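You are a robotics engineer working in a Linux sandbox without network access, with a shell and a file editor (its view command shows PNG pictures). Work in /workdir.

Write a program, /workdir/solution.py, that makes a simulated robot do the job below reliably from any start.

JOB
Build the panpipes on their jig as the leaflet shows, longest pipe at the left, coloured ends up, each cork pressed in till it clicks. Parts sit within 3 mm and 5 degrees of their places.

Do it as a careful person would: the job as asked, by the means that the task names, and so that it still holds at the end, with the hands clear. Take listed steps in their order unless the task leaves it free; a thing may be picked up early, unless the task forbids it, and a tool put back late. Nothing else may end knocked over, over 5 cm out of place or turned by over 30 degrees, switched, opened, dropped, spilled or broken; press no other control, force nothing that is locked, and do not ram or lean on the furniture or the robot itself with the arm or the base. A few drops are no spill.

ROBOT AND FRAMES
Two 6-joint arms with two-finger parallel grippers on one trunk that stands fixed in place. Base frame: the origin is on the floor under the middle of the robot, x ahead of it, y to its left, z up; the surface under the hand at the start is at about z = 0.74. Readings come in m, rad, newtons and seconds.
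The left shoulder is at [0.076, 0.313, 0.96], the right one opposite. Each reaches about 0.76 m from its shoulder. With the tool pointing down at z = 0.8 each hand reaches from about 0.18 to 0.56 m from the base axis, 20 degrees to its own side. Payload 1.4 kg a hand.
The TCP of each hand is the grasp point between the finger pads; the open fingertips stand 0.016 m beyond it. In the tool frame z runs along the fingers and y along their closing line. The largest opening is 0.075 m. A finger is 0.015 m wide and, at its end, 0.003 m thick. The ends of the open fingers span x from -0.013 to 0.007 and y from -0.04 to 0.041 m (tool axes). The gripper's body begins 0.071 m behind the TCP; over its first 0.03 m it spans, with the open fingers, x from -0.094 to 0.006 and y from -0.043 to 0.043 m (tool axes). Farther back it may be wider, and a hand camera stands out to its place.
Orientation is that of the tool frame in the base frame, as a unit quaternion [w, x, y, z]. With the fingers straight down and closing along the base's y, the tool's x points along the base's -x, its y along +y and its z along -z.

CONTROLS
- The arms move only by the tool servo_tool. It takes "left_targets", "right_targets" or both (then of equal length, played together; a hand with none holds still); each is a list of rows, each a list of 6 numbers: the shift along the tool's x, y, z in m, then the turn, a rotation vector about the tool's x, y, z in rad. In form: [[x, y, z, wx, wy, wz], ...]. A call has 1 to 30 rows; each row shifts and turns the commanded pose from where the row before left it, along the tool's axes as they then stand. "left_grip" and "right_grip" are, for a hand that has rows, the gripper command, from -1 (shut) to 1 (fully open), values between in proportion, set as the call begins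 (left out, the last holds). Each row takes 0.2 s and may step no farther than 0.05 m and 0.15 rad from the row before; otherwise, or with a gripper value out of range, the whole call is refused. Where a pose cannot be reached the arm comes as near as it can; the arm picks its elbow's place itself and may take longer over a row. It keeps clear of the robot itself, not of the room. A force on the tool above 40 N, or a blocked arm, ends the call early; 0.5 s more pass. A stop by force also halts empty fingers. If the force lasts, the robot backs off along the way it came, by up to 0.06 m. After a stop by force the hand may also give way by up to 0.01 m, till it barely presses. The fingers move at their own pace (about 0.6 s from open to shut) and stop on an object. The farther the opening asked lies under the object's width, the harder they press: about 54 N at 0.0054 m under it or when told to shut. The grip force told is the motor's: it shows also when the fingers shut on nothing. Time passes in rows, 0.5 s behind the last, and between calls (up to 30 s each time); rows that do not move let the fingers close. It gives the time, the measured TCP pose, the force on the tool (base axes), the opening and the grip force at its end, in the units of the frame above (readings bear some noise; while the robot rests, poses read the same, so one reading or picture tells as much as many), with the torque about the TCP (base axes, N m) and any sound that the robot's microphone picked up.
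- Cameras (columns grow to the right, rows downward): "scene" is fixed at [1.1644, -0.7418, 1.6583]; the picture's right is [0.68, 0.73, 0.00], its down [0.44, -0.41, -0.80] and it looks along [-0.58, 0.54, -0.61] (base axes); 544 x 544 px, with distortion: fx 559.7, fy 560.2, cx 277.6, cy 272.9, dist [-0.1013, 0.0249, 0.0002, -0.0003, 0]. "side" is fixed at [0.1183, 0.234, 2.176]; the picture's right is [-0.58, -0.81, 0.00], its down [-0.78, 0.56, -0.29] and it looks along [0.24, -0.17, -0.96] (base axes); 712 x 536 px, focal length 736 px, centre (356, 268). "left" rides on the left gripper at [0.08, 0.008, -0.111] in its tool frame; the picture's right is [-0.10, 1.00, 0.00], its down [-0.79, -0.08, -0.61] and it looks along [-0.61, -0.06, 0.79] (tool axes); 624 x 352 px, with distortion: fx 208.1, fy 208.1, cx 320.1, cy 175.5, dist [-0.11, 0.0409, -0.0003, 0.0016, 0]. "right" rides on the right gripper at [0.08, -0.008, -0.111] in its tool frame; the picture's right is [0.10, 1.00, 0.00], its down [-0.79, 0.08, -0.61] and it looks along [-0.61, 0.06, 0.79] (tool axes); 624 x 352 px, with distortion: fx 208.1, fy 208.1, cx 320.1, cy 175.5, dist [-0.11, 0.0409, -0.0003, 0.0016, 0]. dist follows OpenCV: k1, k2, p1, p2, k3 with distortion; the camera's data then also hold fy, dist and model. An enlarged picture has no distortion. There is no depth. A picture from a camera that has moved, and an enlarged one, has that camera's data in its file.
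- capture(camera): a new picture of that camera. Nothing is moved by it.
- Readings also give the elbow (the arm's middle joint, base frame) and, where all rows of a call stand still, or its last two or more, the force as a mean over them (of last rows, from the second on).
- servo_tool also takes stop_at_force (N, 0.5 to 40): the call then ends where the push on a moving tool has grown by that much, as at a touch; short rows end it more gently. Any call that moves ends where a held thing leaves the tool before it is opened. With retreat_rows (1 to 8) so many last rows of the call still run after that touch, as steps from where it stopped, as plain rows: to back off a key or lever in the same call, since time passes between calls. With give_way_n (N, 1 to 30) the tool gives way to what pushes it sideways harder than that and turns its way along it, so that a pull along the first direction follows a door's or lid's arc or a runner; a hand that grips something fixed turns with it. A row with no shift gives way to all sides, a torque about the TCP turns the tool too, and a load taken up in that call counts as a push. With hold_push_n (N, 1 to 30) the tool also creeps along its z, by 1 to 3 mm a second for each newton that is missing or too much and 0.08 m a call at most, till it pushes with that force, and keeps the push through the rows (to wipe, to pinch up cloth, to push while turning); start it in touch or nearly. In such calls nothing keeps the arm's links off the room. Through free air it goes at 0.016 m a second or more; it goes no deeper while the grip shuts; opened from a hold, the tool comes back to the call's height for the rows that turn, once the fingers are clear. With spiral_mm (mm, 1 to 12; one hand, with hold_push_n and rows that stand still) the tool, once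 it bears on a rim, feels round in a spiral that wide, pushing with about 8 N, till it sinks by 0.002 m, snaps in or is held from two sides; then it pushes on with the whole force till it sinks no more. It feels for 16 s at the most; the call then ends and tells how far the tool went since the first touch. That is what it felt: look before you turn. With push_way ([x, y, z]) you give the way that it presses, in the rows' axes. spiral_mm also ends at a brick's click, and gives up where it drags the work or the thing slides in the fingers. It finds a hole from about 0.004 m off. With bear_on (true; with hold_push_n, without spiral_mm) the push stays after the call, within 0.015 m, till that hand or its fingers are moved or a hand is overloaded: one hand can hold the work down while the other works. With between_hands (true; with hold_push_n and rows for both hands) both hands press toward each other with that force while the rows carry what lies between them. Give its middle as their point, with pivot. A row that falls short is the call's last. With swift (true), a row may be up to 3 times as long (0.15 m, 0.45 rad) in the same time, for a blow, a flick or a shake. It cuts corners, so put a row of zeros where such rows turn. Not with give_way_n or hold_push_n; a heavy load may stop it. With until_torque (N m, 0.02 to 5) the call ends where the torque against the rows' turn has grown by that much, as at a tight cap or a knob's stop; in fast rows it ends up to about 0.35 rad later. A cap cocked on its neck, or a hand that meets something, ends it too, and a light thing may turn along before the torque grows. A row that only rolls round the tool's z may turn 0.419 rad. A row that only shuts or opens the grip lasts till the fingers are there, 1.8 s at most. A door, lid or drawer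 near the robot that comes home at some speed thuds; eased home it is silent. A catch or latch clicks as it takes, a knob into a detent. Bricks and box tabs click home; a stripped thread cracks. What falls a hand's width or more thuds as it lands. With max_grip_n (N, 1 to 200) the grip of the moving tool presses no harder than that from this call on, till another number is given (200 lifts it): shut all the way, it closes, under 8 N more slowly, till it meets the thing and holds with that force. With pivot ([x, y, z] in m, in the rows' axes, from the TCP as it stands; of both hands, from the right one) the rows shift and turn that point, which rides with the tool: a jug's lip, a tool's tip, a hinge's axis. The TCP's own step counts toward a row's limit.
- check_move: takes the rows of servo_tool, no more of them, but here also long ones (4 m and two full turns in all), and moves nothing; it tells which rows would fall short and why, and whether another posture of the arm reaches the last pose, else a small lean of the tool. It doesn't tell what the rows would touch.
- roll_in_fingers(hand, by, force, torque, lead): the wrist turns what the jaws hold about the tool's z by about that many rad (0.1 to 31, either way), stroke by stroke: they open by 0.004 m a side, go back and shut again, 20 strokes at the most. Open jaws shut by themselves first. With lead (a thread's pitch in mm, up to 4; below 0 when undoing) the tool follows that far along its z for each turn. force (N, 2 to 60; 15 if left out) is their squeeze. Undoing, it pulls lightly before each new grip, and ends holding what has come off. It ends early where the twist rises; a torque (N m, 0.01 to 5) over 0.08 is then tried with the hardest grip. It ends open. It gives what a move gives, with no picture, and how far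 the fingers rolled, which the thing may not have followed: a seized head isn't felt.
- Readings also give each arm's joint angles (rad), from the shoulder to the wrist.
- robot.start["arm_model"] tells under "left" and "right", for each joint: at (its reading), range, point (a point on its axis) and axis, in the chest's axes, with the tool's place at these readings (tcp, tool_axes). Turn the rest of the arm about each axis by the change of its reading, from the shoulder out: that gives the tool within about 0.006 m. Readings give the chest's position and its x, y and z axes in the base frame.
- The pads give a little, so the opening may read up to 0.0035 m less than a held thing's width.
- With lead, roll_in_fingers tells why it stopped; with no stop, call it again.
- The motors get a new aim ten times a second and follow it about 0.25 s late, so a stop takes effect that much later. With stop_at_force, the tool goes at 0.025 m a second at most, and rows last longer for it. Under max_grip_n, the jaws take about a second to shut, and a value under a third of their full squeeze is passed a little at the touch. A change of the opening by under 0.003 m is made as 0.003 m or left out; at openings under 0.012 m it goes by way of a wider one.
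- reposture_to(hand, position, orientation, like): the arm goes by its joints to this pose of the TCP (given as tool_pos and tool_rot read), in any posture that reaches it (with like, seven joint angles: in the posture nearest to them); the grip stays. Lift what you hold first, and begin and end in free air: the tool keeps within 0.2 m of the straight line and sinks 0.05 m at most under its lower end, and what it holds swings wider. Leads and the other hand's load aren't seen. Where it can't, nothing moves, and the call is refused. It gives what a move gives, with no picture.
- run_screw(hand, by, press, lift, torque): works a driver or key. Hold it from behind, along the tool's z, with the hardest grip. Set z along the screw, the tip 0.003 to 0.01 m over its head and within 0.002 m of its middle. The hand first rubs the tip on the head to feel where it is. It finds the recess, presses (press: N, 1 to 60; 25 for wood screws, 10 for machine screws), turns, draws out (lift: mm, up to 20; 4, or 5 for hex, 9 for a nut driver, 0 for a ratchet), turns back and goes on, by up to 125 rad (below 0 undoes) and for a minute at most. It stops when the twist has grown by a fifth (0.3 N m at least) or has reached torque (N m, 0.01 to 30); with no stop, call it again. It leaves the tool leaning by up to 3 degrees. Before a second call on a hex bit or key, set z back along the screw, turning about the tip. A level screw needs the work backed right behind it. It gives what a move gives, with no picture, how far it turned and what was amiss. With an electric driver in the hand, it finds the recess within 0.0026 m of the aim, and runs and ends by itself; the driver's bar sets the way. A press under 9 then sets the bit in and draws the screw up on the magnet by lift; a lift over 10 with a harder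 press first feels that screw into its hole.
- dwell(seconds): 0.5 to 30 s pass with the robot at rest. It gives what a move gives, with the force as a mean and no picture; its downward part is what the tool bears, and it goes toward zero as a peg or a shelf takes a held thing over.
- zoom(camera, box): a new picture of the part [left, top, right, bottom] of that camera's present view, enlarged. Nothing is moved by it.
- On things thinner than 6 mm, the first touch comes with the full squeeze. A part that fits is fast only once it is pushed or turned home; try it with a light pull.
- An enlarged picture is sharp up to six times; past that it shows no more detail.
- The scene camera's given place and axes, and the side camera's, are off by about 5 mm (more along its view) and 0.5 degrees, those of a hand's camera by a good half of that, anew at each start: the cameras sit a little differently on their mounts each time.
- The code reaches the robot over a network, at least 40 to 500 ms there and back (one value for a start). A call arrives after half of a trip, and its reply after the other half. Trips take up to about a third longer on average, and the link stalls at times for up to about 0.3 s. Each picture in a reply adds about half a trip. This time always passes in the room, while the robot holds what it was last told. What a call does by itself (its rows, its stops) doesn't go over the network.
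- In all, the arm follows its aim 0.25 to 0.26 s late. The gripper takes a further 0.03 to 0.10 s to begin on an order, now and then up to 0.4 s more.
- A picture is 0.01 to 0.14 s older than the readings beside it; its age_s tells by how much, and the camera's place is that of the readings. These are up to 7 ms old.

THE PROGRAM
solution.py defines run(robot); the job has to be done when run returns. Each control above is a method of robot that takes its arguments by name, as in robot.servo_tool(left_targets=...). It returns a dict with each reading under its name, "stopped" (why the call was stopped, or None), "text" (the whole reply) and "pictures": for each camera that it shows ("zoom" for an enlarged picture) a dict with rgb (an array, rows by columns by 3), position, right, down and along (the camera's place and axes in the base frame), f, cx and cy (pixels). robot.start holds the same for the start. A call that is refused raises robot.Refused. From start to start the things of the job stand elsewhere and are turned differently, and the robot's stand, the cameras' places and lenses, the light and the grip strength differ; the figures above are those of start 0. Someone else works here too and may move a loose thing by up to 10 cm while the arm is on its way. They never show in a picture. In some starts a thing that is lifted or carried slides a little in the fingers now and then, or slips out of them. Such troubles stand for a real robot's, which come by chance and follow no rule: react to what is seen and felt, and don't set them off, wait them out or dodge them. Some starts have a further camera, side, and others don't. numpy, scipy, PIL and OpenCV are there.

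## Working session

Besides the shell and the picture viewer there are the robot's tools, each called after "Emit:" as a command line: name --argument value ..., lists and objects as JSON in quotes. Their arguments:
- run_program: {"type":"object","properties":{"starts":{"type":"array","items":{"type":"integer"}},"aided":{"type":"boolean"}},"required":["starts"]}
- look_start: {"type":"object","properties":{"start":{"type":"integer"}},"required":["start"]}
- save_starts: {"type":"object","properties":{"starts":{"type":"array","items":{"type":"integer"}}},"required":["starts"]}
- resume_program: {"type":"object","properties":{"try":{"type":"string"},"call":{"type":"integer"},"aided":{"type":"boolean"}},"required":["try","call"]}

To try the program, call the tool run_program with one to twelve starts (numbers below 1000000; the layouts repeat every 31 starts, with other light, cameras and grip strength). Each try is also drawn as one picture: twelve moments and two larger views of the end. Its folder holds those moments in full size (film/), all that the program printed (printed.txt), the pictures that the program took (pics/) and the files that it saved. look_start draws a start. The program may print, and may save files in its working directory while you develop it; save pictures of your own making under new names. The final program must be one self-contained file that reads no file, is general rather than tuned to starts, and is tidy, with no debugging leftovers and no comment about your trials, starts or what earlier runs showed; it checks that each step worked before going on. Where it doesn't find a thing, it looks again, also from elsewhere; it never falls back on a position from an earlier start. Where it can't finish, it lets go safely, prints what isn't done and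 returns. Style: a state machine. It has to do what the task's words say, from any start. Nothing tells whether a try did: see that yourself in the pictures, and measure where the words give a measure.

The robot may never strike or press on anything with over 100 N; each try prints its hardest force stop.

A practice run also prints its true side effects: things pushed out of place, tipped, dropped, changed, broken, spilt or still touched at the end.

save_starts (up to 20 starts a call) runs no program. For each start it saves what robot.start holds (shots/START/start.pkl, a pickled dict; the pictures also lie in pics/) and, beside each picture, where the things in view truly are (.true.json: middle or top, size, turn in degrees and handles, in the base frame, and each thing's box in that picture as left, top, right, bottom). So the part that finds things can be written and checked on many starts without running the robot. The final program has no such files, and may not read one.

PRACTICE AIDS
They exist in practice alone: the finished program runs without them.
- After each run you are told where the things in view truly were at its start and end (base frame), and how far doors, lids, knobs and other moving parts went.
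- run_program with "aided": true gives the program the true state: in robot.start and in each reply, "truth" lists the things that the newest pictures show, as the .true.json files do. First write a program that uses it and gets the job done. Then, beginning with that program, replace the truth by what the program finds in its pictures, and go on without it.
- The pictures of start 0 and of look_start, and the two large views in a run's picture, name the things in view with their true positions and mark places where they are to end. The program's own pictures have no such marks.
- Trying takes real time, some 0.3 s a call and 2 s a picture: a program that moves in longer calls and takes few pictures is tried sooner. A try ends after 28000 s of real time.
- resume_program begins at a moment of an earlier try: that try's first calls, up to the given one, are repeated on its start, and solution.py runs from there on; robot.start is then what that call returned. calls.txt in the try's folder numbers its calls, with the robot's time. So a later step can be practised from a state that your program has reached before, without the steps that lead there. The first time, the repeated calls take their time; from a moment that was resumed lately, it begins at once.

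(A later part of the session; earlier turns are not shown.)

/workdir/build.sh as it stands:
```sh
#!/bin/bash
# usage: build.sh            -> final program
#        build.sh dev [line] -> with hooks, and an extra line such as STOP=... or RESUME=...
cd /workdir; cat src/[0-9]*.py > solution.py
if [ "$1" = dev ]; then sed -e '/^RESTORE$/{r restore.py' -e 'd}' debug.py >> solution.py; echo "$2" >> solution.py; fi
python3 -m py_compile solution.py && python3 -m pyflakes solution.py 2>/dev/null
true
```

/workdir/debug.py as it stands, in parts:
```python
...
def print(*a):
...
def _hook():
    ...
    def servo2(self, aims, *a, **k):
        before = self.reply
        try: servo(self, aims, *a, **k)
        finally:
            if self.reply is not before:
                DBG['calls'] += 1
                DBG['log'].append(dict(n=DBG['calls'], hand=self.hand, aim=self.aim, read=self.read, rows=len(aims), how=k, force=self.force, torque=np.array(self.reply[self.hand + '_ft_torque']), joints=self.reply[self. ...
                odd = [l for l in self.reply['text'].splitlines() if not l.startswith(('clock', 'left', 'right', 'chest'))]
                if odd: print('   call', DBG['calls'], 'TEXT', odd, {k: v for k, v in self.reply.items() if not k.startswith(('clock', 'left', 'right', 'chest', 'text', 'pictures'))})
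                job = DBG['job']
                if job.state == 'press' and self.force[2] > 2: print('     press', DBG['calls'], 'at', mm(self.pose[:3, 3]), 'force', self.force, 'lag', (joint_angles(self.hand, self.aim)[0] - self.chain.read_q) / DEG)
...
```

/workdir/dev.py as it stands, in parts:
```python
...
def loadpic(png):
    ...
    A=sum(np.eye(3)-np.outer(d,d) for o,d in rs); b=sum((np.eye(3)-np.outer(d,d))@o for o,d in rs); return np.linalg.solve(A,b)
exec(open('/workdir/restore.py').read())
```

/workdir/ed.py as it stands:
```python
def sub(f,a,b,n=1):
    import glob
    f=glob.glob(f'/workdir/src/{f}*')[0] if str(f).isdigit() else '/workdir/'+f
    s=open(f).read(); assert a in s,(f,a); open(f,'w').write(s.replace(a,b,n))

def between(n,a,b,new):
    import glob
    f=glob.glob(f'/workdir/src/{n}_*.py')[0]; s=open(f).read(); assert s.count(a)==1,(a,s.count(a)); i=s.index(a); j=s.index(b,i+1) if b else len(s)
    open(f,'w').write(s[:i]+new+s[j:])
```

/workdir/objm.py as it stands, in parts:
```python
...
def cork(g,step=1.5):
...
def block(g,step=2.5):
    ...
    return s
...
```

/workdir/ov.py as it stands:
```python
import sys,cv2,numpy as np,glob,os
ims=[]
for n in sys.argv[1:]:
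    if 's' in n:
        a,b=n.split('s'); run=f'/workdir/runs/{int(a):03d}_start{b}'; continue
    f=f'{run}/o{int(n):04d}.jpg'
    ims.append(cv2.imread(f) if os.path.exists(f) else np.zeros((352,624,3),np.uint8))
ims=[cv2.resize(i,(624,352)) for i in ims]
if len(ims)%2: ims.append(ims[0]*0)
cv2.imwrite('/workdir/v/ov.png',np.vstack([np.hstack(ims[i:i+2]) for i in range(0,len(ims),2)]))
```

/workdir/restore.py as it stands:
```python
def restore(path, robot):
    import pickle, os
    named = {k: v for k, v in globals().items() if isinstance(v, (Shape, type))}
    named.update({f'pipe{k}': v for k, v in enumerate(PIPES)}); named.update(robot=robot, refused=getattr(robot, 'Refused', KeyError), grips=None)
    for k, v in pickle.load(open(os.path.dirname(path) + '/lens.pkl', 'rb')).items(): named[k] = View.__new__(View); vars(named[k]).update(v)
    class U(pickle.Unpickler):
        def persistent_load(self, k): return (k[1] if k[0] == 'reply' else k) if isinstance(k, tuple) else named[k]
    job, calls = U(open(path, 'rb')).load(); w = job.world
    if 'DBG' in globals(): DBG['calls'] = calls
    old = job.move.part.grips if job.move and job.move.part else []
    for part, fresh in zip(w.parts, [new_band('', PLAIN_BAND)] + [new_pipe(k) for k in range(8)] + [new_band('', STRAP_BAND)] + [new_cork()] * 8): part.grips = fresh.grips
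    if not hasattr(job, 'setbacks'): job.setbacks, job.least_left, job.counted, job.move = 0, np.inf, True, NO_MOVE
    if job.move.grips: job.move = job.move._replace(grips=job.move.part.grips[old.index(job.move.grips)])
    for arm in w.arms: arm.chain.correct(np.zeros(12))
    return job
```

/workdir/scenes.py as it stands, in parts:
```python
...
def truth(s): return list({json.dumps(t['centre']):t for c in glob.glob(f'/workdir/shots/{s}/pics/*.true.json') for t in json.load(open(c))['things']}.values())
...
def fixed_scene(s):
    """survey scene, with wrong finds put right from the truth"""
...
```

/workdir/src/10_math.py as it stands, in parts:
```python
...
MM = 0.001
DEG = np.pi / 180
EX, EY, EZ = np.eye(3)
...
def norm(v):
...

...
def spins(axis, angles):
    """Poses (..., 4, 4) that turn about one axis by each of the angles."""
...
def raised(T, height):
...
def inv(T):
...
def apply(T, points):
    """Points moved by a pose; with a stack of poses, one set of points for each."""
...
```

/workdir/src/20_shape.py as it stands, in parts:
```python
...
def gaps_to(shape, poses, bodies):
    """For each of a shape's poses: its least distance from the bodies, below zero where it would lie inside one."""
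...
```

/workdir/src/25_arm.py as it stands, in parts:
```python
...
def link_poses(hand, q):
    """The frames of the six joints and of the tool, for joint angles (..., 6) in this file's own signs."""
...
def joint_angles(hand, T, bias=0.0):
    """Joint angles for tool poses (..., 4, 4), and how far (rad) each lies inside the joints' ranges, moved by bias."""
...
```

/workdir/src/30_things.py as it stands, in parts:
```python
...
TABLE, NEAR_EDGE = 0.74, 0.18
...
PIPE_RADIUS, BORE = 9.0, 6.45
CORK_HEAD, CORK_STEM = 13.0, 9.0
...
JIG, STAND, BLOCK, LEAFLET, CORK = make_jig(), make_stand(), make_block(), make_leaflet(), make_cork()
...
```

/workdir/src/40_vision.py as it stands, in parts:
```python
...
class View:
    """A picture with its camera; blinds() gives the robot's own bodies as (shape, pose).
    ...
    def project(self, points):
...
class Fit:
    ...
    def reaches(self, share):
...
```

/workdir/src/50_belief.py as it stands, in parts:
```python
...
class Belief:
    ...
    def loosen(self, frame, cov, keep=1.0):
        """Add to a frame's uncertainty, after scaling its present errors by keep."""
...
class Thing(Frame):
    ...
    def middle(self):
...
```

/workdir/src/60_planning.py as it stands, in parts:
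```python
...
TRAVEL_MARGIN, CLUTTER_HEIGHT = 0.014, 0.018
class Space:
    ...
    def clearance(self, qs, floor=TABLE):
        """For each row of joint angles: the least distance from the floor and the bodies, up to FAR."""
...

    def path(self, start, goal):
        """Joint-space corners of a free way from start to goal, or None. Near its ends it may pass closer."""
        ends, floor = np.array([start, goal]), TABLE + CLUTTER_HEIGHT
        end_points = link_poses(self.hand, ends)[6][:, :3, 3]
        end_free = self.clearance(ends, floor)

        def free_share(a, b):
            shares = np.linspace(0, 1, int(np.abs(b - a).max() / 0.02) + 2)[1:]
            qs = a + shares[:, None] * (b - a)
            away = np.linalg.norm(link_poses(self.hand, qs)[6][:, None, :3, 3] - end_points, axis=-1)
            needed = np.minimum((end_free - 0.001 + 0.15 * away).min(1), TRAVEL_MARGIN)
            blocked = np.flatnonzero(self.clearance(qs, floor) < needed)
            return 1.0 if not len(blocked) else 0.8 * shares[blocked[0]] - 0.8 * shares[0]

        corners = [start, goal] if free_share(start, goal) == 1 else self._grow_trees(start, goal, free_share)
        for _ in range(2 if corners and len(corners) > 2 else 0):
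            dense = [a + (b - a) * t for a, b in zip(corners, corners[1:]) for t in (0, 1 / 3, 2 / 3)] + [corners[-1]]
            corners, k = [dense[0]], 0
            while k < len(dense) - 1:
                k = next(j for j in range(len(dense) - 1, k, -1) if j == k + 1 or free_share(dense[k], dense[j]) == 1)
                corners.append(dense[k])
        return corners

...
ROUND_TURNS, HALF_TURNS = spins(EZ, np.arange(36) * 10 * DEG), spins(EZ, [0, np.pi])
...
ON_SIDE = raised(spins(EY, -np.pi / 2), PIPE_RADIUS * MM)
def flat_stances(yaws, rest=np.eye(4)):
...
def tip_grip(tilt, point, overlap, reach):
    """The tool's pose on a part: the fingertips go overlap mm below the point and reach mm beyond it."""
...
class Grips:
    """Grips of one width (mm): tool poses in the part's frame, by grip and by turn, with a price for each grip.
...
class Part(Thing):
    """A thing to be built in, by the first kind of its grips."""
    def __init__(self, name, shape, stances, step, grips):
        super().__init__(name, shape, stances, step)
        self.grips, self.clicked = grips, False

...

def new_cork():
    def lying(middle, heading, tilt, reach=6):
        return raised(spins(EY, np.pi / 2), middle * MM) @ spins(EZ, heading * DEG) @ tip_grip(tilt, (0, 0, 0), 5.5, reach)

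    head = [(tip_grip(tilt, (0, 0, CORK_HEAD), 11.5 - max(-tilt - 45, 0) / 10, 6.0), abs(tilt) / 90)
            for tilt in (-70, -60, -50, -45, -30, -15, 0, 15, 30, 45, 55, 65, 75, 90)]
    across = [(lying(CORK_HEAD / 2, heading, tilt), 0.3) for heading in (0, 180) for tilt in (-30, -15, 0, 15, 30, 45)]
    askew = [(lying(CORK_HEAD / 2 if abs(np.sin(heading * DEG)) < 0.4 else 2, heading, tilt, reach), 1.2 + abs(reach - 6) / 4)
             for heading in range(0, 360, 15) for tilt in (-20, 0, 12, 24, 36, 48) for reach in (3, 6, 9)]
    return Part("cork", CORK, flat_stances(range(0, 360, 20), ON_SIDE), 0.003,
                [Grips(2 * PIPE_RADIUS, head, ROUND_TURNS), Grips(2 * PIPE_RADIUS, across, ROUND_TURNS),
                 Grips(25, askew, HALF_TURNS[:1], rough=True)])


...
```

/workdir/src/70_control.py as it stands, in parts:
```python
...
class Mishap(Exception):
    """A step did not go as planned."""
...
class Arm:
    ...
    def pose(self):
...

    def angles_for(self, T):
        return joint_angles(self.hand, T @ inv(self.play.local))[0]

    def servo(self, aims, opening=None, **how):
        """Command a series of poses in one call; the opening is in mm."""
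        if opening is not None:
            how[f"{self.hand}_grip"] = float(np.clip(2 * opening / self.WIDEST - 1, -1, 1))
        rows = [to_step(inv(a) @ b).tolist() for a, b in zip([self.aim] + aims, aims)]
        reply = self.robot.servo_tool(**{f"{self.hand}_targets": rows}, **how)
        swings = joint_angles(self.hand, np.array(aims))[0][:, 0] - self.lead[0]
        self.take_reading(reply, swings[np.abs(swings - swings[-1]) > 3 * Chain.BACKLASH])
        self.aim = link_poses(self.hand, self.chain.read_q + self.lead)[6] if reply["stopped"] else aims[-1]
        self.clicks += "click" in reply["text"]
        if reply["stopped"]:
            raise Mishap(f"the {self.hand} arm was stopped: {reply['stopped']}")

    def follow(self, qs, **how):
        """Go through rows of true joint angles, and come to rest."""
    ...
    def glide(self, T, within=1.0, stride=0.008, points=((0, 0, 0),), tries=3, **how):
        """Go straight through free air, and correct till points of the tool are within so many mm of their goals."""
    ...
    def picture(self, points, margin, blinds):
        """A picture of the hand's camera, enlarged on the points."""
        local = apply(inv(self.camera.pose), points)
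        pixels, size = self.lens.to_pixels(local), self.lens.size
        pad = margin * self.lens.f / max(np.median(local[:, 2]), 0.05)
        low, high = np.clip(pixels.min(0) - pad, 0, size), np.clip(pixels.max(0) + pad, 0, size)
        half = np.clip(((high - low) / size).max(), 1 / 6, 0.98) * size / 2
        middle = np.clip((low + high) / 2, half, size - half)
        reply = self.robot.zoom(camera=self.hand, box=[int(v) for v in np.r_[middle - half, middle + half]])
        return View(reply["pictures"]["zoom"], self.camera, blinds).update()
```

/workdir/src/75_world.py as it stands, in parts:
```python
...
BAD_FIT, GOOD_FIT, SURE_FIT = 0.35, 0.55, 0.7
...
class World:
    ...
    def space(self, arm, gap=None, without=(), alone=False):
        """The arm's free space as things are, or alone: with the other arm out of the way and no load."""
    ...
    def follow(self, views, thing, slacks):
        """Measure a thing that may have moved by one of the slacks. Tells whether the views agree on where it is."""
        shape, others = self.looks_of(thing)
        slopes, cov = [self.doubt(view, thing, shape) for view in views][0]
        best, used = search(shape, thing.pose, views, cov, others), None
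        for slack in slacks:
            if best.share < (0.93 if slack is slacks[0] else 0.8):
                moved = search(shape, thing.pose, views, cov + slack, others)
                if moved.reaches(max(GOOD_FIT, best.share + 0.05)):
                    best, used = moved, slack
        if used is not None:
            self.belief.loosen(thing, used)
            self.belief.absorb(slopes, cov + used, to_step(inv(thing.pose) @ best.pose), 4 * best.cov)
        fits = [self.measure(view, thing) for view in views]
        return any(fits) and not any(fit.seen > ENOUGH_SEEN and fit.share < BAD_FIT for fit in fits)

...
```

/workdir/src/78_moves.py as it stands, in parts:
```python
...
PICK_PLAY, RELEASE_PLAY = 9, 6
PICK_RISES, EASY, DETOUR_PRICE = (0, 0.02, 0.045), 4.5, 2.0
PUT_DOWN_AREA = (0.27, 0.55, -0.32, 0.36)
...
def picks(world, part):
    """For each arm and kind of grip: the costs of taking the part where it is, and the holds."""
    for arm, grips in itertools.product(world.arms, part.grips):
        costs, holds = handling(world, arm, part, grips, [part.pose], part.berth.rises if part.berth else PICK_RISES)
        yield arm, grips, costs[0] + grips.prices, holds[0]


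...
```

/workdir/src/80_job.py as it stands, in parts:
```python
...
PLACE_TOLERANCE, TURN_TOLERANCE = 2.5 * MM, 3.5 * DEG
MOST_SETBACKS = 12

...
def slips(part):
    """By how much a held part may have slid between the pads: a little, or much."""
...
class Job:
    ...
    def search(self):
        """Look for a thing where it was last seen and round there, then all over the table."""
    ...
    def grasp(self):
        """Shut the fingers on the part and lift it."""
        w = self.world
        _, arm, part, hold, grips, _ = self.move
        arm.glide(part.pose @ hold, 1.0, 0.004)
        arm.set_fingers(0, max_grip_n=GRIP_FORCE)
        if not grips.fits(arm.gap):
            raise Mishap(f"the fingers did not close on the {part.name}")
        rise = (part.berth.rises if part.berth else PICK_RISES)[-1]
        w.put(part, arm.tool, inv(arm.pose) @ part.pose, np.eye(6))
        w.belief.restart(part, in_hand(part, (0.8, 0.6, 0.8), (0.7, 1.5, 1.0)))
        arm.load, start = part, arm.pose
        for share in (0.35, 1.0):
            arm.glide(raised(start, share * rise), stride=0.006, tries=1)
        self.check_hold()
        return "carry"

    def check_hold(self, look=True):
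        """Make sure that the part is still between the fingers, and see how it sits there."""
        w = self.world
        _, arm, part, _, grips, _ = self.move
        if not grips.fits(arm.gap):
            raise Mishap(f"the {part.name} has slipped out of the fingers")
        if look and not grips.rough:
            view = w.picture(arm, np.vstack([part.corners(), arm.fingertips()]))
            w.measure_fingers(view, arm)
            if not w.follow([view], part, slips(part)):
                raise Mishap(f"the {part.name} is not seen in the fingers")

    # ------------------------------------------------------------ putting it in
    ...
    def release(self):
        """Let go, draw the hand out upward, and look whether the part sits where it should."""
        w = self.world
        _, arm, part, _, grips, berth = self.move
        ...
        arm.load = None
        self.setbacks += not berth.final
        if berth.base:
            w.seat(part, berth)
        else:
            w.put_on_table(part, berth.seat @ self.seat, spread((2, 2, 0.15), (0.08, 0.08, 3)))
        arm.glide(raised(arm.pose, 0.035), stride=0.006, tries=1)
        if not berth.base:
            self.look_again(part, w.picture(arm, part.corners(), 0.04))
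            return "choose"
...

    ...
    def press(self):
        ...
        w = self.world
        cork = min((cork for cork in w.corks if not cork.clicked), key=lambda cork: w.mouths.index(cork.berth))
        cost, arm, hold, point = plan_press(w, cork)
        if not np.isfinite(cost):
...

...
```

```bash
cd /workdir && L=runs/022_start1/log.txt; sed -n 379,545p $L | grep -a -v "pipe [0-9] [01]\.[6-9]\|pipe [0-9] 1.00\| jig 0.[6-9]" | cut -c1-130; echo ......; sed -n 804,838p $L | cut -c1-130
```

```text
== choose (call 511, 817s)
## cork at [ 397.7 -174.4  749. ] cost 0.6 right w18 h92/t40 -> pipe 1 [466.4  43.4 932.1] 
== approach (call 511, 817s)
!! MISHAP the right arm finds no free way
== recover (call 513, 826s)
   #517 cork block 0.98/34 [0.2 0.7 0.0 0.0 -0.1 -0.2] sd[0.5 0.3 0.6 0.2 0.2 0.2]
   #517 cork 0.77/88 [0.3 2.5 -1.3 -0.0 0.3 0.0] sd[0.4 0.3 0.1 0.3 0.3 0.4]
   follow cork True [0.0 0.7 -2.4 0.3 0.0 -0.0]
   #517 cork 0.77/87 [-0.1 0.1 -0.1 -0.0 0.1 0.0] sd[0.3 0.2 0.1 0.3 0.3 0.4]
== choose (call 517, 834s)
## cork at [ 396.8 -171.7  749. ] cost 0.6 right w18 h92/t45 -> pipe 1 [466.9  44.8 932.2] 
== approach (call 517, 834s)
   #519 pipe stand 0.69/7 BAD [0.9 -0.3 0.1 0.0 -0.0 -0.1] sd[0.6 0.6 0.5 0.2 0.2 0.2]
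   #519 cork block 0.94/56 [0.5 -0.1 0.2 0.0 -0.1 0.1] sd[0.2 0.4 0.3 0.1 0.1 0.2]
   #519 cork 0.80/81 [0.4 0.4 0.0 0.1 0.3 -0.1] sd[0.2 0.1 0.3 0.4 0.3 0.4]
     520 line  err [ 0.2 -0.3  0.7] turn [ 0.18  0.2  -0.38] F [0.4 0.4 0.6] gap 27
   #521 cork block 0.90/51 [-0.1 -0.1 -0.2 0.1 0.0 -0.0] sd[0.1 0.3 0.2 0.1 0.1 0.1]
   #521 cork 0.85/76 [-0.2 0.1 -0.4 0.2 -0.0 -1.8] sd[0.4 0.1 0.9 0.5 0.5 3.3]
   follow cork True [-0.8 0.5 -3.5 1.2 -2.4 -4.3]
!! MISHAP the fingers have no room at the cork
== recover (call 521, 840s)
   #523 cork block 0.98/48 [0.1 0.2 -0.2 0.0 -0.1 -0.1] sd[0.4 0.1 0.4 0.1 0.2 0.1]
   #523 cork 0.86/88 [1.0 -0.2 3.1 0.8 1.0 0.3] sd[0.3 0.3 0.0 0.3 0.3 3.3]
   follow cork True [1.1 -0.0 3.0 0.5 0.7 0.3]
   #523 cork 0.86/88 [-0.1 -0.1 0.0 0.2 0.5 -0.2] sd[0.3 0.3 0.0 0.3 0.3 3.3]
== choose (call 523, 844s)
## cork at [ 585.3 -285.8  749. ] cost 0.6 right w18 h33/t40 -> pipe 1 [466.8  44.5 932.1] 
== approach (call 523, 845s)
   #525 cork block 0.96/120 [-0.7 -0.9 -1.2 -0.6 -0.1 0.2] sd[0.2 0.2 0.3 0.1 0.2 0.1]
   #525 cork 0.78/83 [0.1 -2.8 -1.3 -0.5 0.2 0.1] sd[0.3 0.1 0.5 0.5 0.4 0.4]
   follow cork True [-0.2 -2.0 -2.2 -0.3 0.0 -0.0]
     526 line  err [-0.2 -0.1  0.7] turn [ 0.13 -0.25  0.19] F [-0.4 -0.3  1.5] gap 27
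   #527 cork block 0.84/120 [-0.4 -0.6 -0.8 -0.0 -0.0 0.0] sd[0.1 0.1 0.2 0.1 0.2 0.1]
   #527 cork 0.70/78 [-0.1 -0.4 -0.2 -0.4 0.3 -0.0] sd[0.2 0.1 0.4 0.4 0.3 0.4]
     528 line  err [ 0.  -0.1  0.7] turn [ 0.13 -0.25  0.07] F [0.4 0.2 0.7] gap 27
== grasp (call 528, 850s)
     529 line  err [ 0.2  0.2 -0.9] turn [0.24 0.21 0.17] F [-2.9 -0.7  1.6] gap 27
     532 line  err [ 0.6 -0.1 -2.3] turn [-0.04 -0.01 -0.05] F [-0.1 -0.3 -1. ] gap 17
     533 line  err [-0.4 -0.2 -1.8] turn [-0.18  0.05  0.12] F [ 0.2 -0.7 -1.3] gap 17
   #534 cork 0.63/37 [-0.6 0.0 -1.0 -0.6 1.1 -0.2] sd[0.2 0.1 0.5 0.5 0.5 0.8]
   follow cork True [-0.6 0.0 -0.9 -0.5 1.0 -0.2]
== carry (call 534, 857s)
   #537 cork 0.67/33 [-0.0 -0.1 -0.2 0.1 0.1 0.0] sd[0.1 0.1 0.4 0.5 0.4 0.8]
   #538 cork 0.79/43 [0.2 -0.0 0.5 0.3 0.1 0.0] sd[0.5 0.1 0.1 0.3 0.5 0.9]
  gate 9: part vs seat [ 2.2  2.  27.7] turn [-0.7  -0.24  0.15]
   holding h-71/t48 watcher at [397.3 217.6 982.8]
== insert (call 538, 868s)
     539 line h=15.0 err [-1.  -0.2 -0.4] turn [-0.17  0.38  0.04] F [1.3 1.4 0.6] gap 17
     540 line h=15.0 err [-0.1  0.  -2.3] turn [-0.03 -0.15 -0.04] F [4.5 1.4 0.5] gap 17
   #541 cork 0.70/31 [-0.0 -0.0 -0.1 -0.0 -0.0 -0.0] sd[0.1 0.1 0.3 0.4 0.4 0.8]
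   #542 cork 0.74/60 [0.0 0.1 -0.5 -0.0 0.3 -0.0] sd[0.4 0.0 0.1 0.3 0.3 0.9]
  gate 9: part vs seat [ 0.1  0.1 12.1] turn [-0.1  -0.02 -0.14]
     543 line h=11.5 err [-0.   0.2  0.6] turn [-0.03  0.06 -0.13] F [1.9 0.7 0.4] gap 17
     544 line h=8.0 err [-0.1  0.1  0.4] turn [-0.04  0.09 -0.25] F [-1.5 -0.7  0.4] gap 17
     545 line h=5.0 err [-0.6 -0.1 -0.5] turn [-0.08  0.19 -0.21] F [3.7 1.1 0.1] gap 17
   #546 cork 0.71/31 [-0.0 0.0 -0.0 0.1 0.0 0.0] sd[0.1 0.1 0.3 0.4 0.4 0.9]
   #547 cork 0.76/44 [-0.1 -0.0 -0.0 0.5 0.0 0.1] sd[0.3 0.1 0.1 0.3 0.3 0.9]
  gate 9: part vs seat [-0.4 -0.1  4.4] turn [-0.03  0.07 -0.16]
     548 line h=1.5 err [0.  0.1 1.1] turn [-0.01 -0.   -0.09] F [-3.6 -1.1 -0.2] gap 17
== release (call 548, 881s)
   #552 cork 0.80/58 [0.2 0.2 -0.2 0.1 -0.0 0.0] sd[0.1 0.1 0.4 0.3 0.3 0.4]
   #553 cork 0.83/58 [0.0 -0.1 1.2 0.2 0.1 0.0] sd[0.1 0.3 0.1 0.3 0.3 0.4]
   sits 0.8
== choose (call 553, 885s)
## cork at [ 474. -353.  749.] cost 0.6 right w18 h31/t45 -> pipe 2 [465.8  23.4 914.2] 
== approach (call 553, 885s)
   #556 cork block 0.93/295 [-0.2 -0.7 0.2 -0.1 0.4 0.2] sd[0.2 0.3 0.1 0.1 0.1 0.1]
   #556 cork 0.83/82 [0.6 -2.3 -1.0 0.1 0.4 0.1] sd[0.2 0.1 0.4 0.5 0.4 0.4]
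   follow cork True [-0.0 -1.5 -1.4 0.0 0.0 0.0]
     557 line  err [-1.9 -0.2  1. ] turn [-0.11  0.17 -0.18] F [-1.6  0.8  1.4] gap 27
     558 line  err [-1.2 -0.2 -0. ] turn [-0.16  0.01 -0.21] F [-1.7 -0.2  0.9] gap 27
     559 line  err [-1.2 -0.2 -0. ] turn [-0.16  0.01 -0.21] F [-1.4  0.5  0.6] gap 27
   #560 cork block 0.86/200 [-0.4 -0.5 -0.9 -0.0 0.2 0.1] sd[0.3 0.3 0.1 0.1 0.1 0.1]
   #560 cork 0.81/70 [0.3 -0.5 -0.3 -1.1 -0.2 0.0] sd[0.2 0.1 0.4 0.4 0.3 0.4]
     561 line  err [ 0.1 -0.7  0.4] turn [-0.09 -0.03  0.11] F [-1.6 -0.2  1.4] gap 27
== grasp (call 561, 897s)
     562 line  err [ 0.3 -0.4 -0.2] turn [-0.07 -0.11  0.36] F [-0.1 -0.6  1. ] gap 27
     565 line  err [ 0.7 -0.8 -1.1] turn [-0.2   0.13  0.05] F [ 2.1  0.3 -1.7] gap 17
     566 line  err [ 0.1 -0.9 -1.2] turn [-0.31  0.12 -0.07] F [ 0.2 -0.2 -1.8] gap 17
   #567 cork 0.62/37 [-0.8 -0.4 -0.7 0.0 1.0 0.1] sd[0.1 0.1 0.5 0.5 0.5 0.9]
   follow cork True [-0.8 -0.4 -0.7 0.0 0.9 0.1]
== carry (call 567, 904s)
   #570 cork 0.75/46 [0.1 0.0 -0.2 -0.1 -0.0 0.0] sd[0.0 0.1 0.4 0.3 0.3 0.3]
   #571 cork 0.91/19 [-0.0 -0.2 0.3 -0.0 0.2 -0.1] sd[0.4 0.1 0.1 0.4 0.4 0.4]
   #570 cork 0.63/27 [-0.0 0.0 -0.2 -0.1 -0.1 -0.0] sd[0.1 0.1 0.4 0.5 0.4 0.9]
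   #571 cork 0.83/39 [0.2 0.0 1.1 0.1 -0.1 -0.0] sd[0.1 0.4 0.1 0.5 0.4 0.9]
  gate 9: part vs seat [ 3.3  0.2 25.4] turn [-0.26 -0.51  0.04]
   holding h-71/t44 watcher at [256.2  -8.4 982.8]
== insert (call 571, 916s)
     572 line h=15.0 err [ 0.3 -0.  -1. ] turn [ 0.08  0.17 -0.24] F [1.5 0.4 0. ] gap 17
   #573 cork 0.76/46 [-0.0 0.1 0.1 -0.2 -0.1 0.0] sd[0.0 0.1 0.3 0.3 0.3 0.3]
   #574 cork 0.88/20 [0.0 -0.1 0.1 -0.0 0.2 -0.0] sd[0.3 0.1 0.1 0.3 0.4 0.4]
   #573 cork 0.55/27 [-0.0 0.0 -0.1 0.3 -0.0 0.1] sd[0.1 0.1 0.3 0.4 0.4 0.9]
   #574 cork 0.82/49 [0.1 0.1 -0.0 -0.3 -0.5 -0.0] sd[0.1 0.3 0.1 0.4 0.3 0.9]
  gate 9: part vs seat [ 0.2 -0.  13.5] turn [-0.33  0.05 -0.12]
     575 line h=11.5 err [-0.2 -0.2  0.8] turn [-0.3   0.05 -0.07] F [ 1.3  0.7 -0.1] gap 17
     576 line h=8.0 err [-0.5 -0.3  1.2] turn [-0.35  0.22 -0.11] F [2.2 1.4 0.2] gap 17
     577 line h=5.0 err [-0.2 -0.   0.6] turn [-0.21  0.13 -0.09] F [2.2 0.2 1.1] gap 17
   #578 cork 0.73/46 [-0.0 0.1 0.0 -0.1 -0.2 0.0] sd[0.0 0.1 0.3 0.3 0.3 0.3]
   #579 cork 0.88/19 [0.0 -0.1 0.1 -0.0 0.2 -0.0] sd[0.3 0.1 0.1 0.3 0.4 0.4]
   #578 cork 0.58/27 [-0.0 0.1 -0.1 0.2 -0.0 0.0] sd[0.1 0.1 0.3 0.4 0.3 0.9]
   #579 cork 0.78/30 [0.1 0.0 0.2 -0.2 0.0 -0.0] sd[0.1 0.3 0.1 0.4 0.3 0.9]
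  gate 9: part vs seat [ 0.  -0.2  5.6] turn [-0.34  0.1  -0.14]
     580 line h=1.5 err [-0.2 -0.3  1.3] turn [-0.4   0.23 -0.19] F [-2.9 -0.6 -0.6] gap 17
== release (call 580, 927s)
   #584 cork 0.79/50 [-0.0 0.1 -0.0 -0.1 -0.3 0.0] sd[0.0 0.1 0.3 0.3 0.3 0.3]
   #585 cork 0.84/27 [-0.0 -0.1 0.2 0.0 0.2 -0.0] sd[0.3 0.1 0.1 0.3 0.4 0.4]
   #584 cork 0.78/52 [0.1 -0.3 0.0 -0.6 -0.3 0.0] sd[0.1 0.1 0.4 0.3 0.3 0.3]
   #585 cork 0.85/59 [0.1 0.1 1.1 -0.1 0.0 -0.0] sd[0.3 0.1 0.1 0.3 0.3 0.4]
   sits 0.8
== choose (call 585, 932s)
## cork at [ 395.8 -171.6  749.3] cost 1.0 right w18 h94/t42 -> pipe 3 [465.    1.9 898.2] 
== approach (call 585, 932s)
......
## cork at [ 610.3 -195.2  749. ] cost 3.2 right w18 h52/t30 -> table [ 306.  -226.1  749. ] DETOUR
== approach (call 707, 1108s)
   #711 pipe stand 0.92/11 BAD [1.8 -0.6 -3.9 -0.4 -0.1 -0.1] sd[0.6 1.0 0.7 0.2 0.3 0.2]
   #711 cork block 1.00/12 BAD [-0.6 -1.4 -0.8 -0.1 -0.0 0.0] sd[0.3 0.7 0.9 0.3 0.3 0.3]
   #711 cork 0.81/99 [-2.1 -2.6 -2.0 -0.8 -0.6 0.2] sd[0.5 0.1 0.6 0.4 0.4 0.5]
   follow cork True [0.0 -0.9 -0.5 -0.8 -0.0 -0.0]
     712 line  err [-1.3 -0.6 -1.1] turn [-0.04  0.08  0.46] F [ 2.7 -0.4 -0.5] gap 27
     713 line  err [ 0.6 -0.5  1.2] turn [ 0.02 -0.1   0.1 ] F [-4.   0.2  0.4] gap 27
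     714 line  err [ 0.4 -0.5  1.1] turn [ 0.02 -0.1   0.05] F [ 0.6 -0.3  0.3] gap 27
   #715 cork block 1.00/15 [0.4 -0.6 -0.4 0.0 -0.0 0.0] sd[0.3 0.7 0.7 0.3 0.2 0.2]
   #715 cork 0.84/96 [-0.8 -1.2 0.5 -0.0 -0.6 -0.0] sd[0.4 0.1 0.5 0.3 0.4 0.4]
     716 line  err [-0.2 -0.1  0.9] turn [ 0.23 -0.07  0.09] F [ 0.2 -0.4  0.8] gap 27
== grasp (call 716, 1121s)
     717 line  err [-0.6 -0.1 -0.5] turn [0.2  0.05 0.06] F [ 1.  -0.3  1.1] gap 27
     720 line  err [-0.6  0.  -3.3] turn [-0.02  0.29  0.01] F [ 0.   0.2 -1.9] gap 17
     721 line  err [-0.4  0.1 -1.4] turn [-0.05  0.32  0.09] F [-0.1 -0.2 -1. ] gap 17
   #722 cork 0.68/55 [-0.1 0.4 -0.0 0.0 -1.3 -0.1] sd[0.2 0.1 0.5 0.3 0.3 0.8]
== carry (call 722, 1127s)
   #724 cork 0.51/55 BAD [-0.1 0.1 0.2 -0.0 -0.0 -0.0] sd[0.2 0.0 0.4 0.3 0.3 0.8]
   follow cork False [0.0 0.0 0.0 0.0 0.0 0.0]
!! MISHAP the cork is not seen in the fingers
== recover (call 724, 1133s)
== carry (call 724, 1133s)
   #726 cork 0.55/55 [-0.0 0.1 0.0 -0.1 -0.1 -0.0] sd[0.2 0.0 0.4 0.3 0.3 0.8]
   holding h-67/t31 watcher at [ 144.7  391.2 1115.3]
== insert (call 726, 1135s)
     727 line h=6.0 err [ 0.1 -0.2  0.6] turn [-0.03  0.15 -0.33] F [-0.9 -0.1  0.3] gap 17
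     728 line h=-1.2 err [0.1 0.5 0.7] turn [-0.19  0.17 -0.18] F [-0.7 -0.6  2.3] gap 17
== release (call 728, 1137s)
   #732 cork 0.75/98 [-0.1 -1.3 0.5 0.1 -0.4 0.0] sd[0.5 0.1 0.7 0.4 0.4 0.5]
   follow cork True [-0.0 -1.1 0.5 0.1 -0.0 -0.0]
   #732 cork 0.75/98 [-0.0 -0.0 0.1 -0.1 -0.4 -0.0] sd[0.4 0.1 0.6 0.3 0.4 0.5]
== choose (call 732, 1140s)
## cork at [ 308.  -228.1  749. ] cost 0.9 right w18 h-67/t35 -> pipe 6 [463.2 -61.2 850.1] 
== approach (call 732, 1140s)
```

```bash
cd /workdir && python3 ov.py 22s1 521 534 573 574 724 874
```

```text
(no output)
```

View /workdir/v/ov.png

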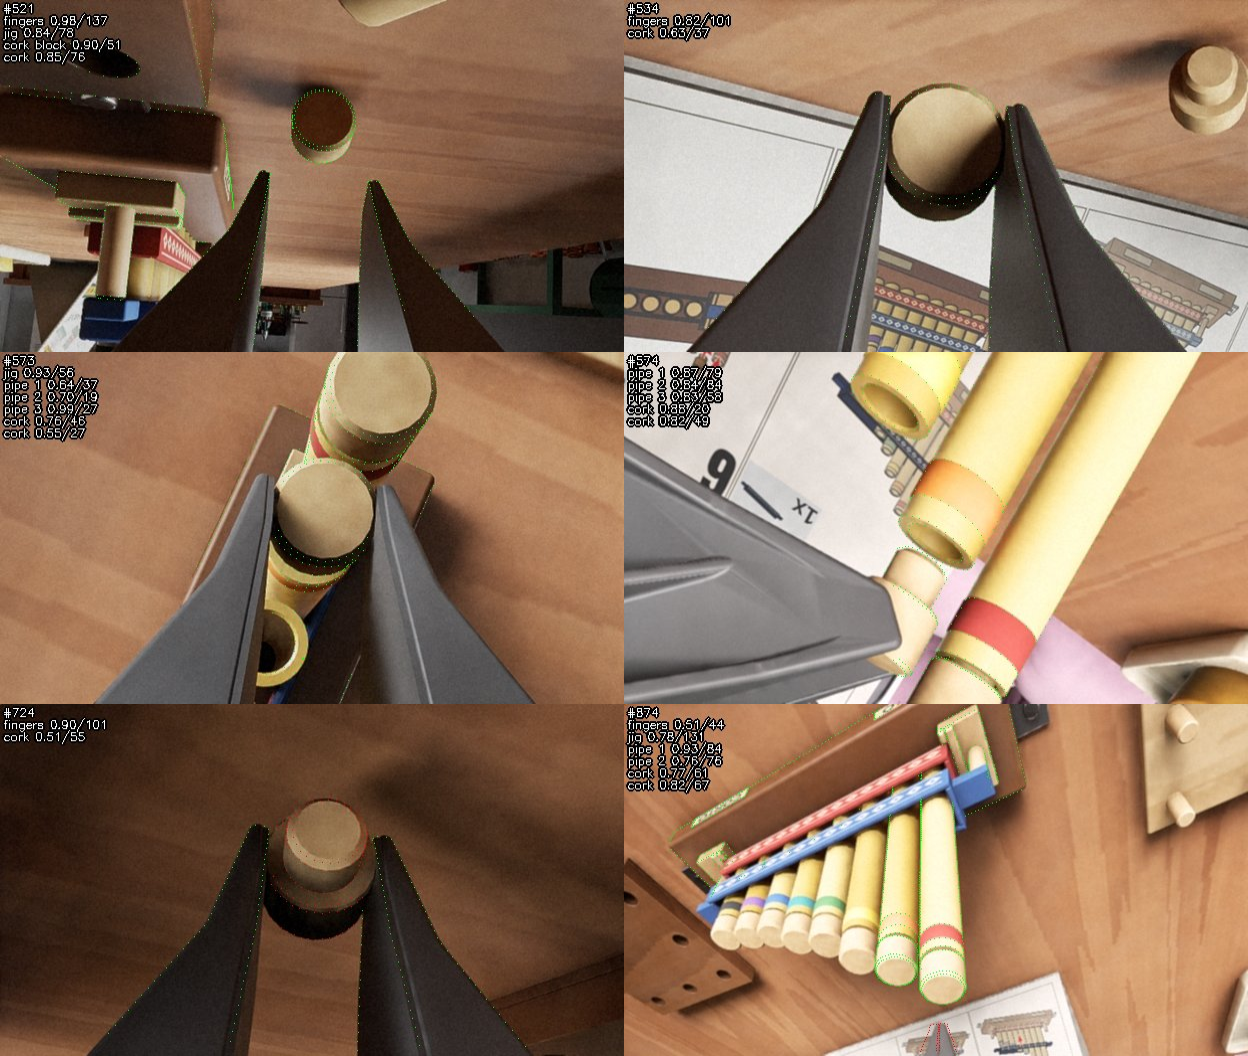

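```bash
cd /workdir && python3 - <<'EOF'
from ed import *
sub(70,'''        self.clicks += "click" in reply["text"]\n''','''        self.listen(reply)\n''')
sub(70,'''    def angles_for(self, T):''','''    def listen(self, reply):
        self.clicks += any(word in str(reply.get("heard")) for word in ("snap", "click"))

    def angles_for(self, T):''')
sub(70,'''        return View(reply["pictures"]["zoom"]''','''        self.listen(reply)
        return View(reply["pictures"]["zoom"]''')
sub(75,'''        for slack in slacks:
            if best.share < (0.93 if slack is slacks[0] else 0.8):
                moved = search(shape, thing.pose, views, cov + slack, others)
                if moved.reaches(max(GOOD_FIT, best.share + 0.05)):
''','''        for slack, gain in zip(slacks, (0.05, 0.12)):
            if best.share < 1 - 2 * gain:
                moved = search(shape, thing.pose, views, cov + slack, others)
                if moved.reaches(max(GOOD_FIT, best.share + gain)):
''')
between(60,"    def path(self, start, goal):","        def free_share(a, b):",'''    def way_up(self, q, floor=TABLE + CLUTTER_HEIGHT):
        """Rows of joint angles that lead straight up from q, as far as that brings the arm into the clear."""
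        T = link_poses(self.hand, q)[6]
        qs, room = joint_angles(self.hand, np.array([raised(T, 0.01 * k) for k in range(19)]), self.bias)
        free = np.minimum(self.clearance(qs, floor), TRAVEL_MARGIN)
        usable = np.cumprod((free > min(free[0] - 0.001, 0.003)) & (room > min(room[0] - 1e-6, DEG)))
        return [q] + list(qs[1:1 + np.argmax(np.where(usable, free - 0.0001 * np.arange(len(qs)), -1))])

    def path(self, start, goal):
        """Joint-space corners of a free way from start to goal, or None. It leaves and enters narrow places vertically."""
        out, into = self.way_up(start), self.way_up(goal)
        between = self._link(out[-1], into[-1])
        return out[:-1] + between + into[-2::-1] if between else self._link(start, goal)

    def _link(self, start, goal):
        """A free way that may pass closer near its ends."""
        ends, floor = np.array([start, goal]), TABLE + CLUTTER_HEIGHT
        end_points = link_poses(self.hand, ends)[6][:, :3, 3]
        end_free = self.clearance(ends, floor)

''')
sub(60,"self.grips, self.clicked = grips, False","self.grips, self.clicked, self.presses = grips, False, 0")
sub(80,'''            if not w.follow([view], part, slips(part)):
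                raise Mishap(f"the {part.name} is not seen in the fingers")
''','''            if not w.follow([view], part, slips(part)):
                w.belief.loosen(part, slips(part)[0] / 4)
''')
sub(80,'''        arm.glide(raised(arm.pose, 0.035), stride=0.006, tries=1)
''','''        clear = 0.01 * (len(w.space(arm).way_up(arm.chain.q)) - 1)
        arm.glide(raised(arm.pose, max(clear, 0.035)), stride=0.006, tries=1)
''')
sub(80,'''        cork = min((cork for cork in w.corks if not cork.clicked), key=lambda cork: w.mouths.index(cork.berth))
''','''        cork = min((cork for cork in w.corks if not cork.clicked), key=lambda cork: (cork.presses, w.mouths.index(cork.berth)))
        cork.presses += 1
        if cork.presses > MOST_PRESSES:
            return "finish"
''')
sub(80,"MOST_SETBACKS = 12","MOST_SETBACKS, MOST_PRESSES = 12, 4")
sub(80,'''        arm.load, start = part, arm.pose
''','''        arm.load, arm.clicks, start = part, 0, arm.pose
''')
sub(80,'''        self.setbacks += not berth.final
''','''        part.clicked = berth in w.mouths and arm.clicks > 0
        self.setbacks += not berth.final
''')
sub('debug.py',"if not l.startswith(('clock', 'left', 'right', 'chest'))]","if not l.startswith(('clock', 'left', 'right', 'chest', 'stops so far'))]")
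sub('debug.py',"'TEXT', odd, {k: v for k, v in self.reply.items() if not k.startswith(('clock', 'left', 'right', 'chest', 'text', 'pictures'))})","'TEXT', odd)")
sub('restore.py',"part.grips = fresh.grips","part.grips = fresh.grips; part.presses = getattr(part, 'presses', 0)")
EOF
cat > t.py <<'EOF'
from scenes import *
ims=[]
for s,xy in ((9,(0.52,0.05)),(17,(0.57,-0.08)),(20,(0.42,-0.07)),(29,(0.44,-0.16))):
    job=fixed_scene(s); w=job.world
    c=min([c for c in w.corks if c.known],key=lambda c:norm(c.middle[:2]-xy))
    print(s,'cork in jig frame',apply(inv(w.jig.pose),c.middle)*1000,'axis',(inv(w.jig.pose)@c.pose)[:3,2],'in block',apply(inv(w.block.pose),c.middle)*1000, 'gap',gaps_to(CORK,c.pose[None],[(JIG,w.jig.pose)]),gaps_to(CORK,c.pose[None],[(BLOCK,w.block.pose)]))
    for t in truth(s):
        if 'cork' in t['name'] and norm(np.array(t['centre'][:2])-xy)<0.04: print('   ',t['name'],t['centre'],t['yaw'],t['tilt'])
    p=loadpic(f'/workdir/shots/{s}/pics/000_scene.png'); v=View(p); u=v.project(c.middle).astype(int)
    ims.append(cv2.resize(p['rgb'][u[1]-35:u[1]+35,u[0]-35:u[0]+35,::-1],None,fx=5,fy=5,interpolation=cv2.INTER_CUBIC))
cv2.imwrite('v/t.png',np.hstack(ims))
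EOF
export OMP_NUM_THREADS=1; python3 t.py
```

```text
9 cork in jig frame [  12.385 -131.771    8.996] axis [-0.85   0.526 -0.   ] in block [-17.865 109.156   9.056] gap [-0.004] [0.035]
    tuning cork [0.515, 0.046, 0.755] 0.0 111
17 cork in jig frame [  59.143 -157.926    8.93 ] axis [ 0.993 -0.116 -0.001] in block [44.695 77.732  8.997] gap [0.032] [0.003]
    tuning cork [0.569, -0.076, 0.749] 174.0 90
20 cork in jig frame [-34.505 -90.664   9.055] axis [ 0.954 -0.298  0.   ] in block [-64.83  149.148   9.167] gap [-0.013] [0.991]
    tuning cork [0.414, -0.068, 0.749] 161.0 90
29 cork in jig frame [ -13.329 -132.125    8.967] axis [ 0.827 -0.563  0.   ] in block [-43.992 109.062   9.017] gap [-0.003] [0.033]
    tuning cork [0.443, -0.155, 0.75] 145.0 58
```

```bash
cd /workdir && python3 - <<'EOF'
from ed import *
between(60,"def new_cork():","    head = [(tip_grip(tilt, (0, 0, CORK_HEAD)",'''def new_cork():
    def lying(middle, heading, tilt, reach=6, lean=0):
        return (raised(spins(EY, np.pi / 2), middle * MM) @ spins(EZ, heading * DEG) @ spins(EX, lean * DEG)
                @ tip_grip(tilt, (0, 0, 0), 5.5 - abs(lean) / 4, reach))

''')
between(60,"    askew = [","    return Part(\"cork\"",'''    askew = [(lying(CORK_HEAD / 2 if abs(np.sin(heading * DEG)) < 0.4 else 2, heading, tilt, reach, lean),
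              2.5 + abs(reach - 6) / 4 + abs(lean) / 12)
             for heading in range(0, 360, 15) for tilt in (-20, 0, 12, 24, 36, 48) for reach in (3, 6, 9) for lean in (-20, -10, 0, 10, 20)]
''')
sub(60,"def new_cork():","@functools.lru_cache(maxsize=1)\ndef cork_grips():")
between(60,'    return Part("cork"',"Gate = ",'''    return [Grips(2 * PIPE_RADIUS, head, ROUND_TURNS), Grips(2 * PIPE_RADIUS, across, ROUND_TURNS),
            Grips(25, askew, HALF_TURNS[:1], rough=True)]


def new_cork():
    return Part("cork", CORK, flat_stances(range(0, 360, 20), ON_SIDE), 0.003, cork_grips())


''')
sub(78,'''        yield arm, grips, costs[0] + grips.prices, holds[0]
''','''        costs = costs[0] + grips.prices
        costs[np.argsort(costs)[MOST_GRIPS:]] = np.inf
        yield arm, grips, costs, holds[0]
''')
sub(78,"PICK_RISES, EASY, DETOUR_PRICE = (0, 0.02, 0.045), 4.5, 2.0","PICK_RISES, EASY, DETOUR_PRICE, MOST_GRIPS = (0, 0.02, 0.045), 4.5, 2.0, 80")
EOF
export OMP_NUM_THREADS=1; for s in 9 17 20 29; do python3 plantest.py $s $((s+1)) 01234567; done
```

```text
9 13s +3 strap:3.5l27h-69/t35 c7:NONE@[0.52 0.05]
17 6s +5 
20 13s +0 c7:NONE@[ 0.42 -0.07]
29 10s +4 c7:7.1r25h-95/t22>T
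```

View /workdir/v/t.png

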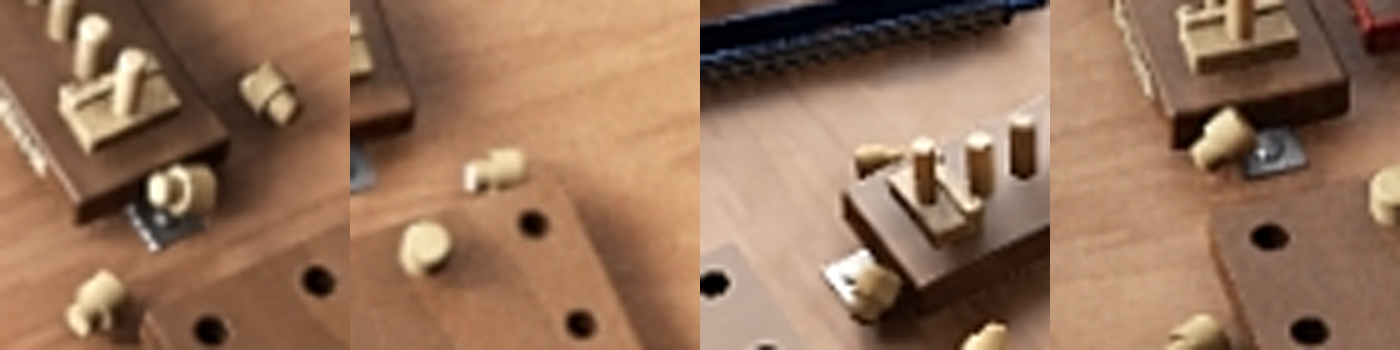

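```bash
cd /workdir && ./build.sh dev
```

```text
(no output)
```

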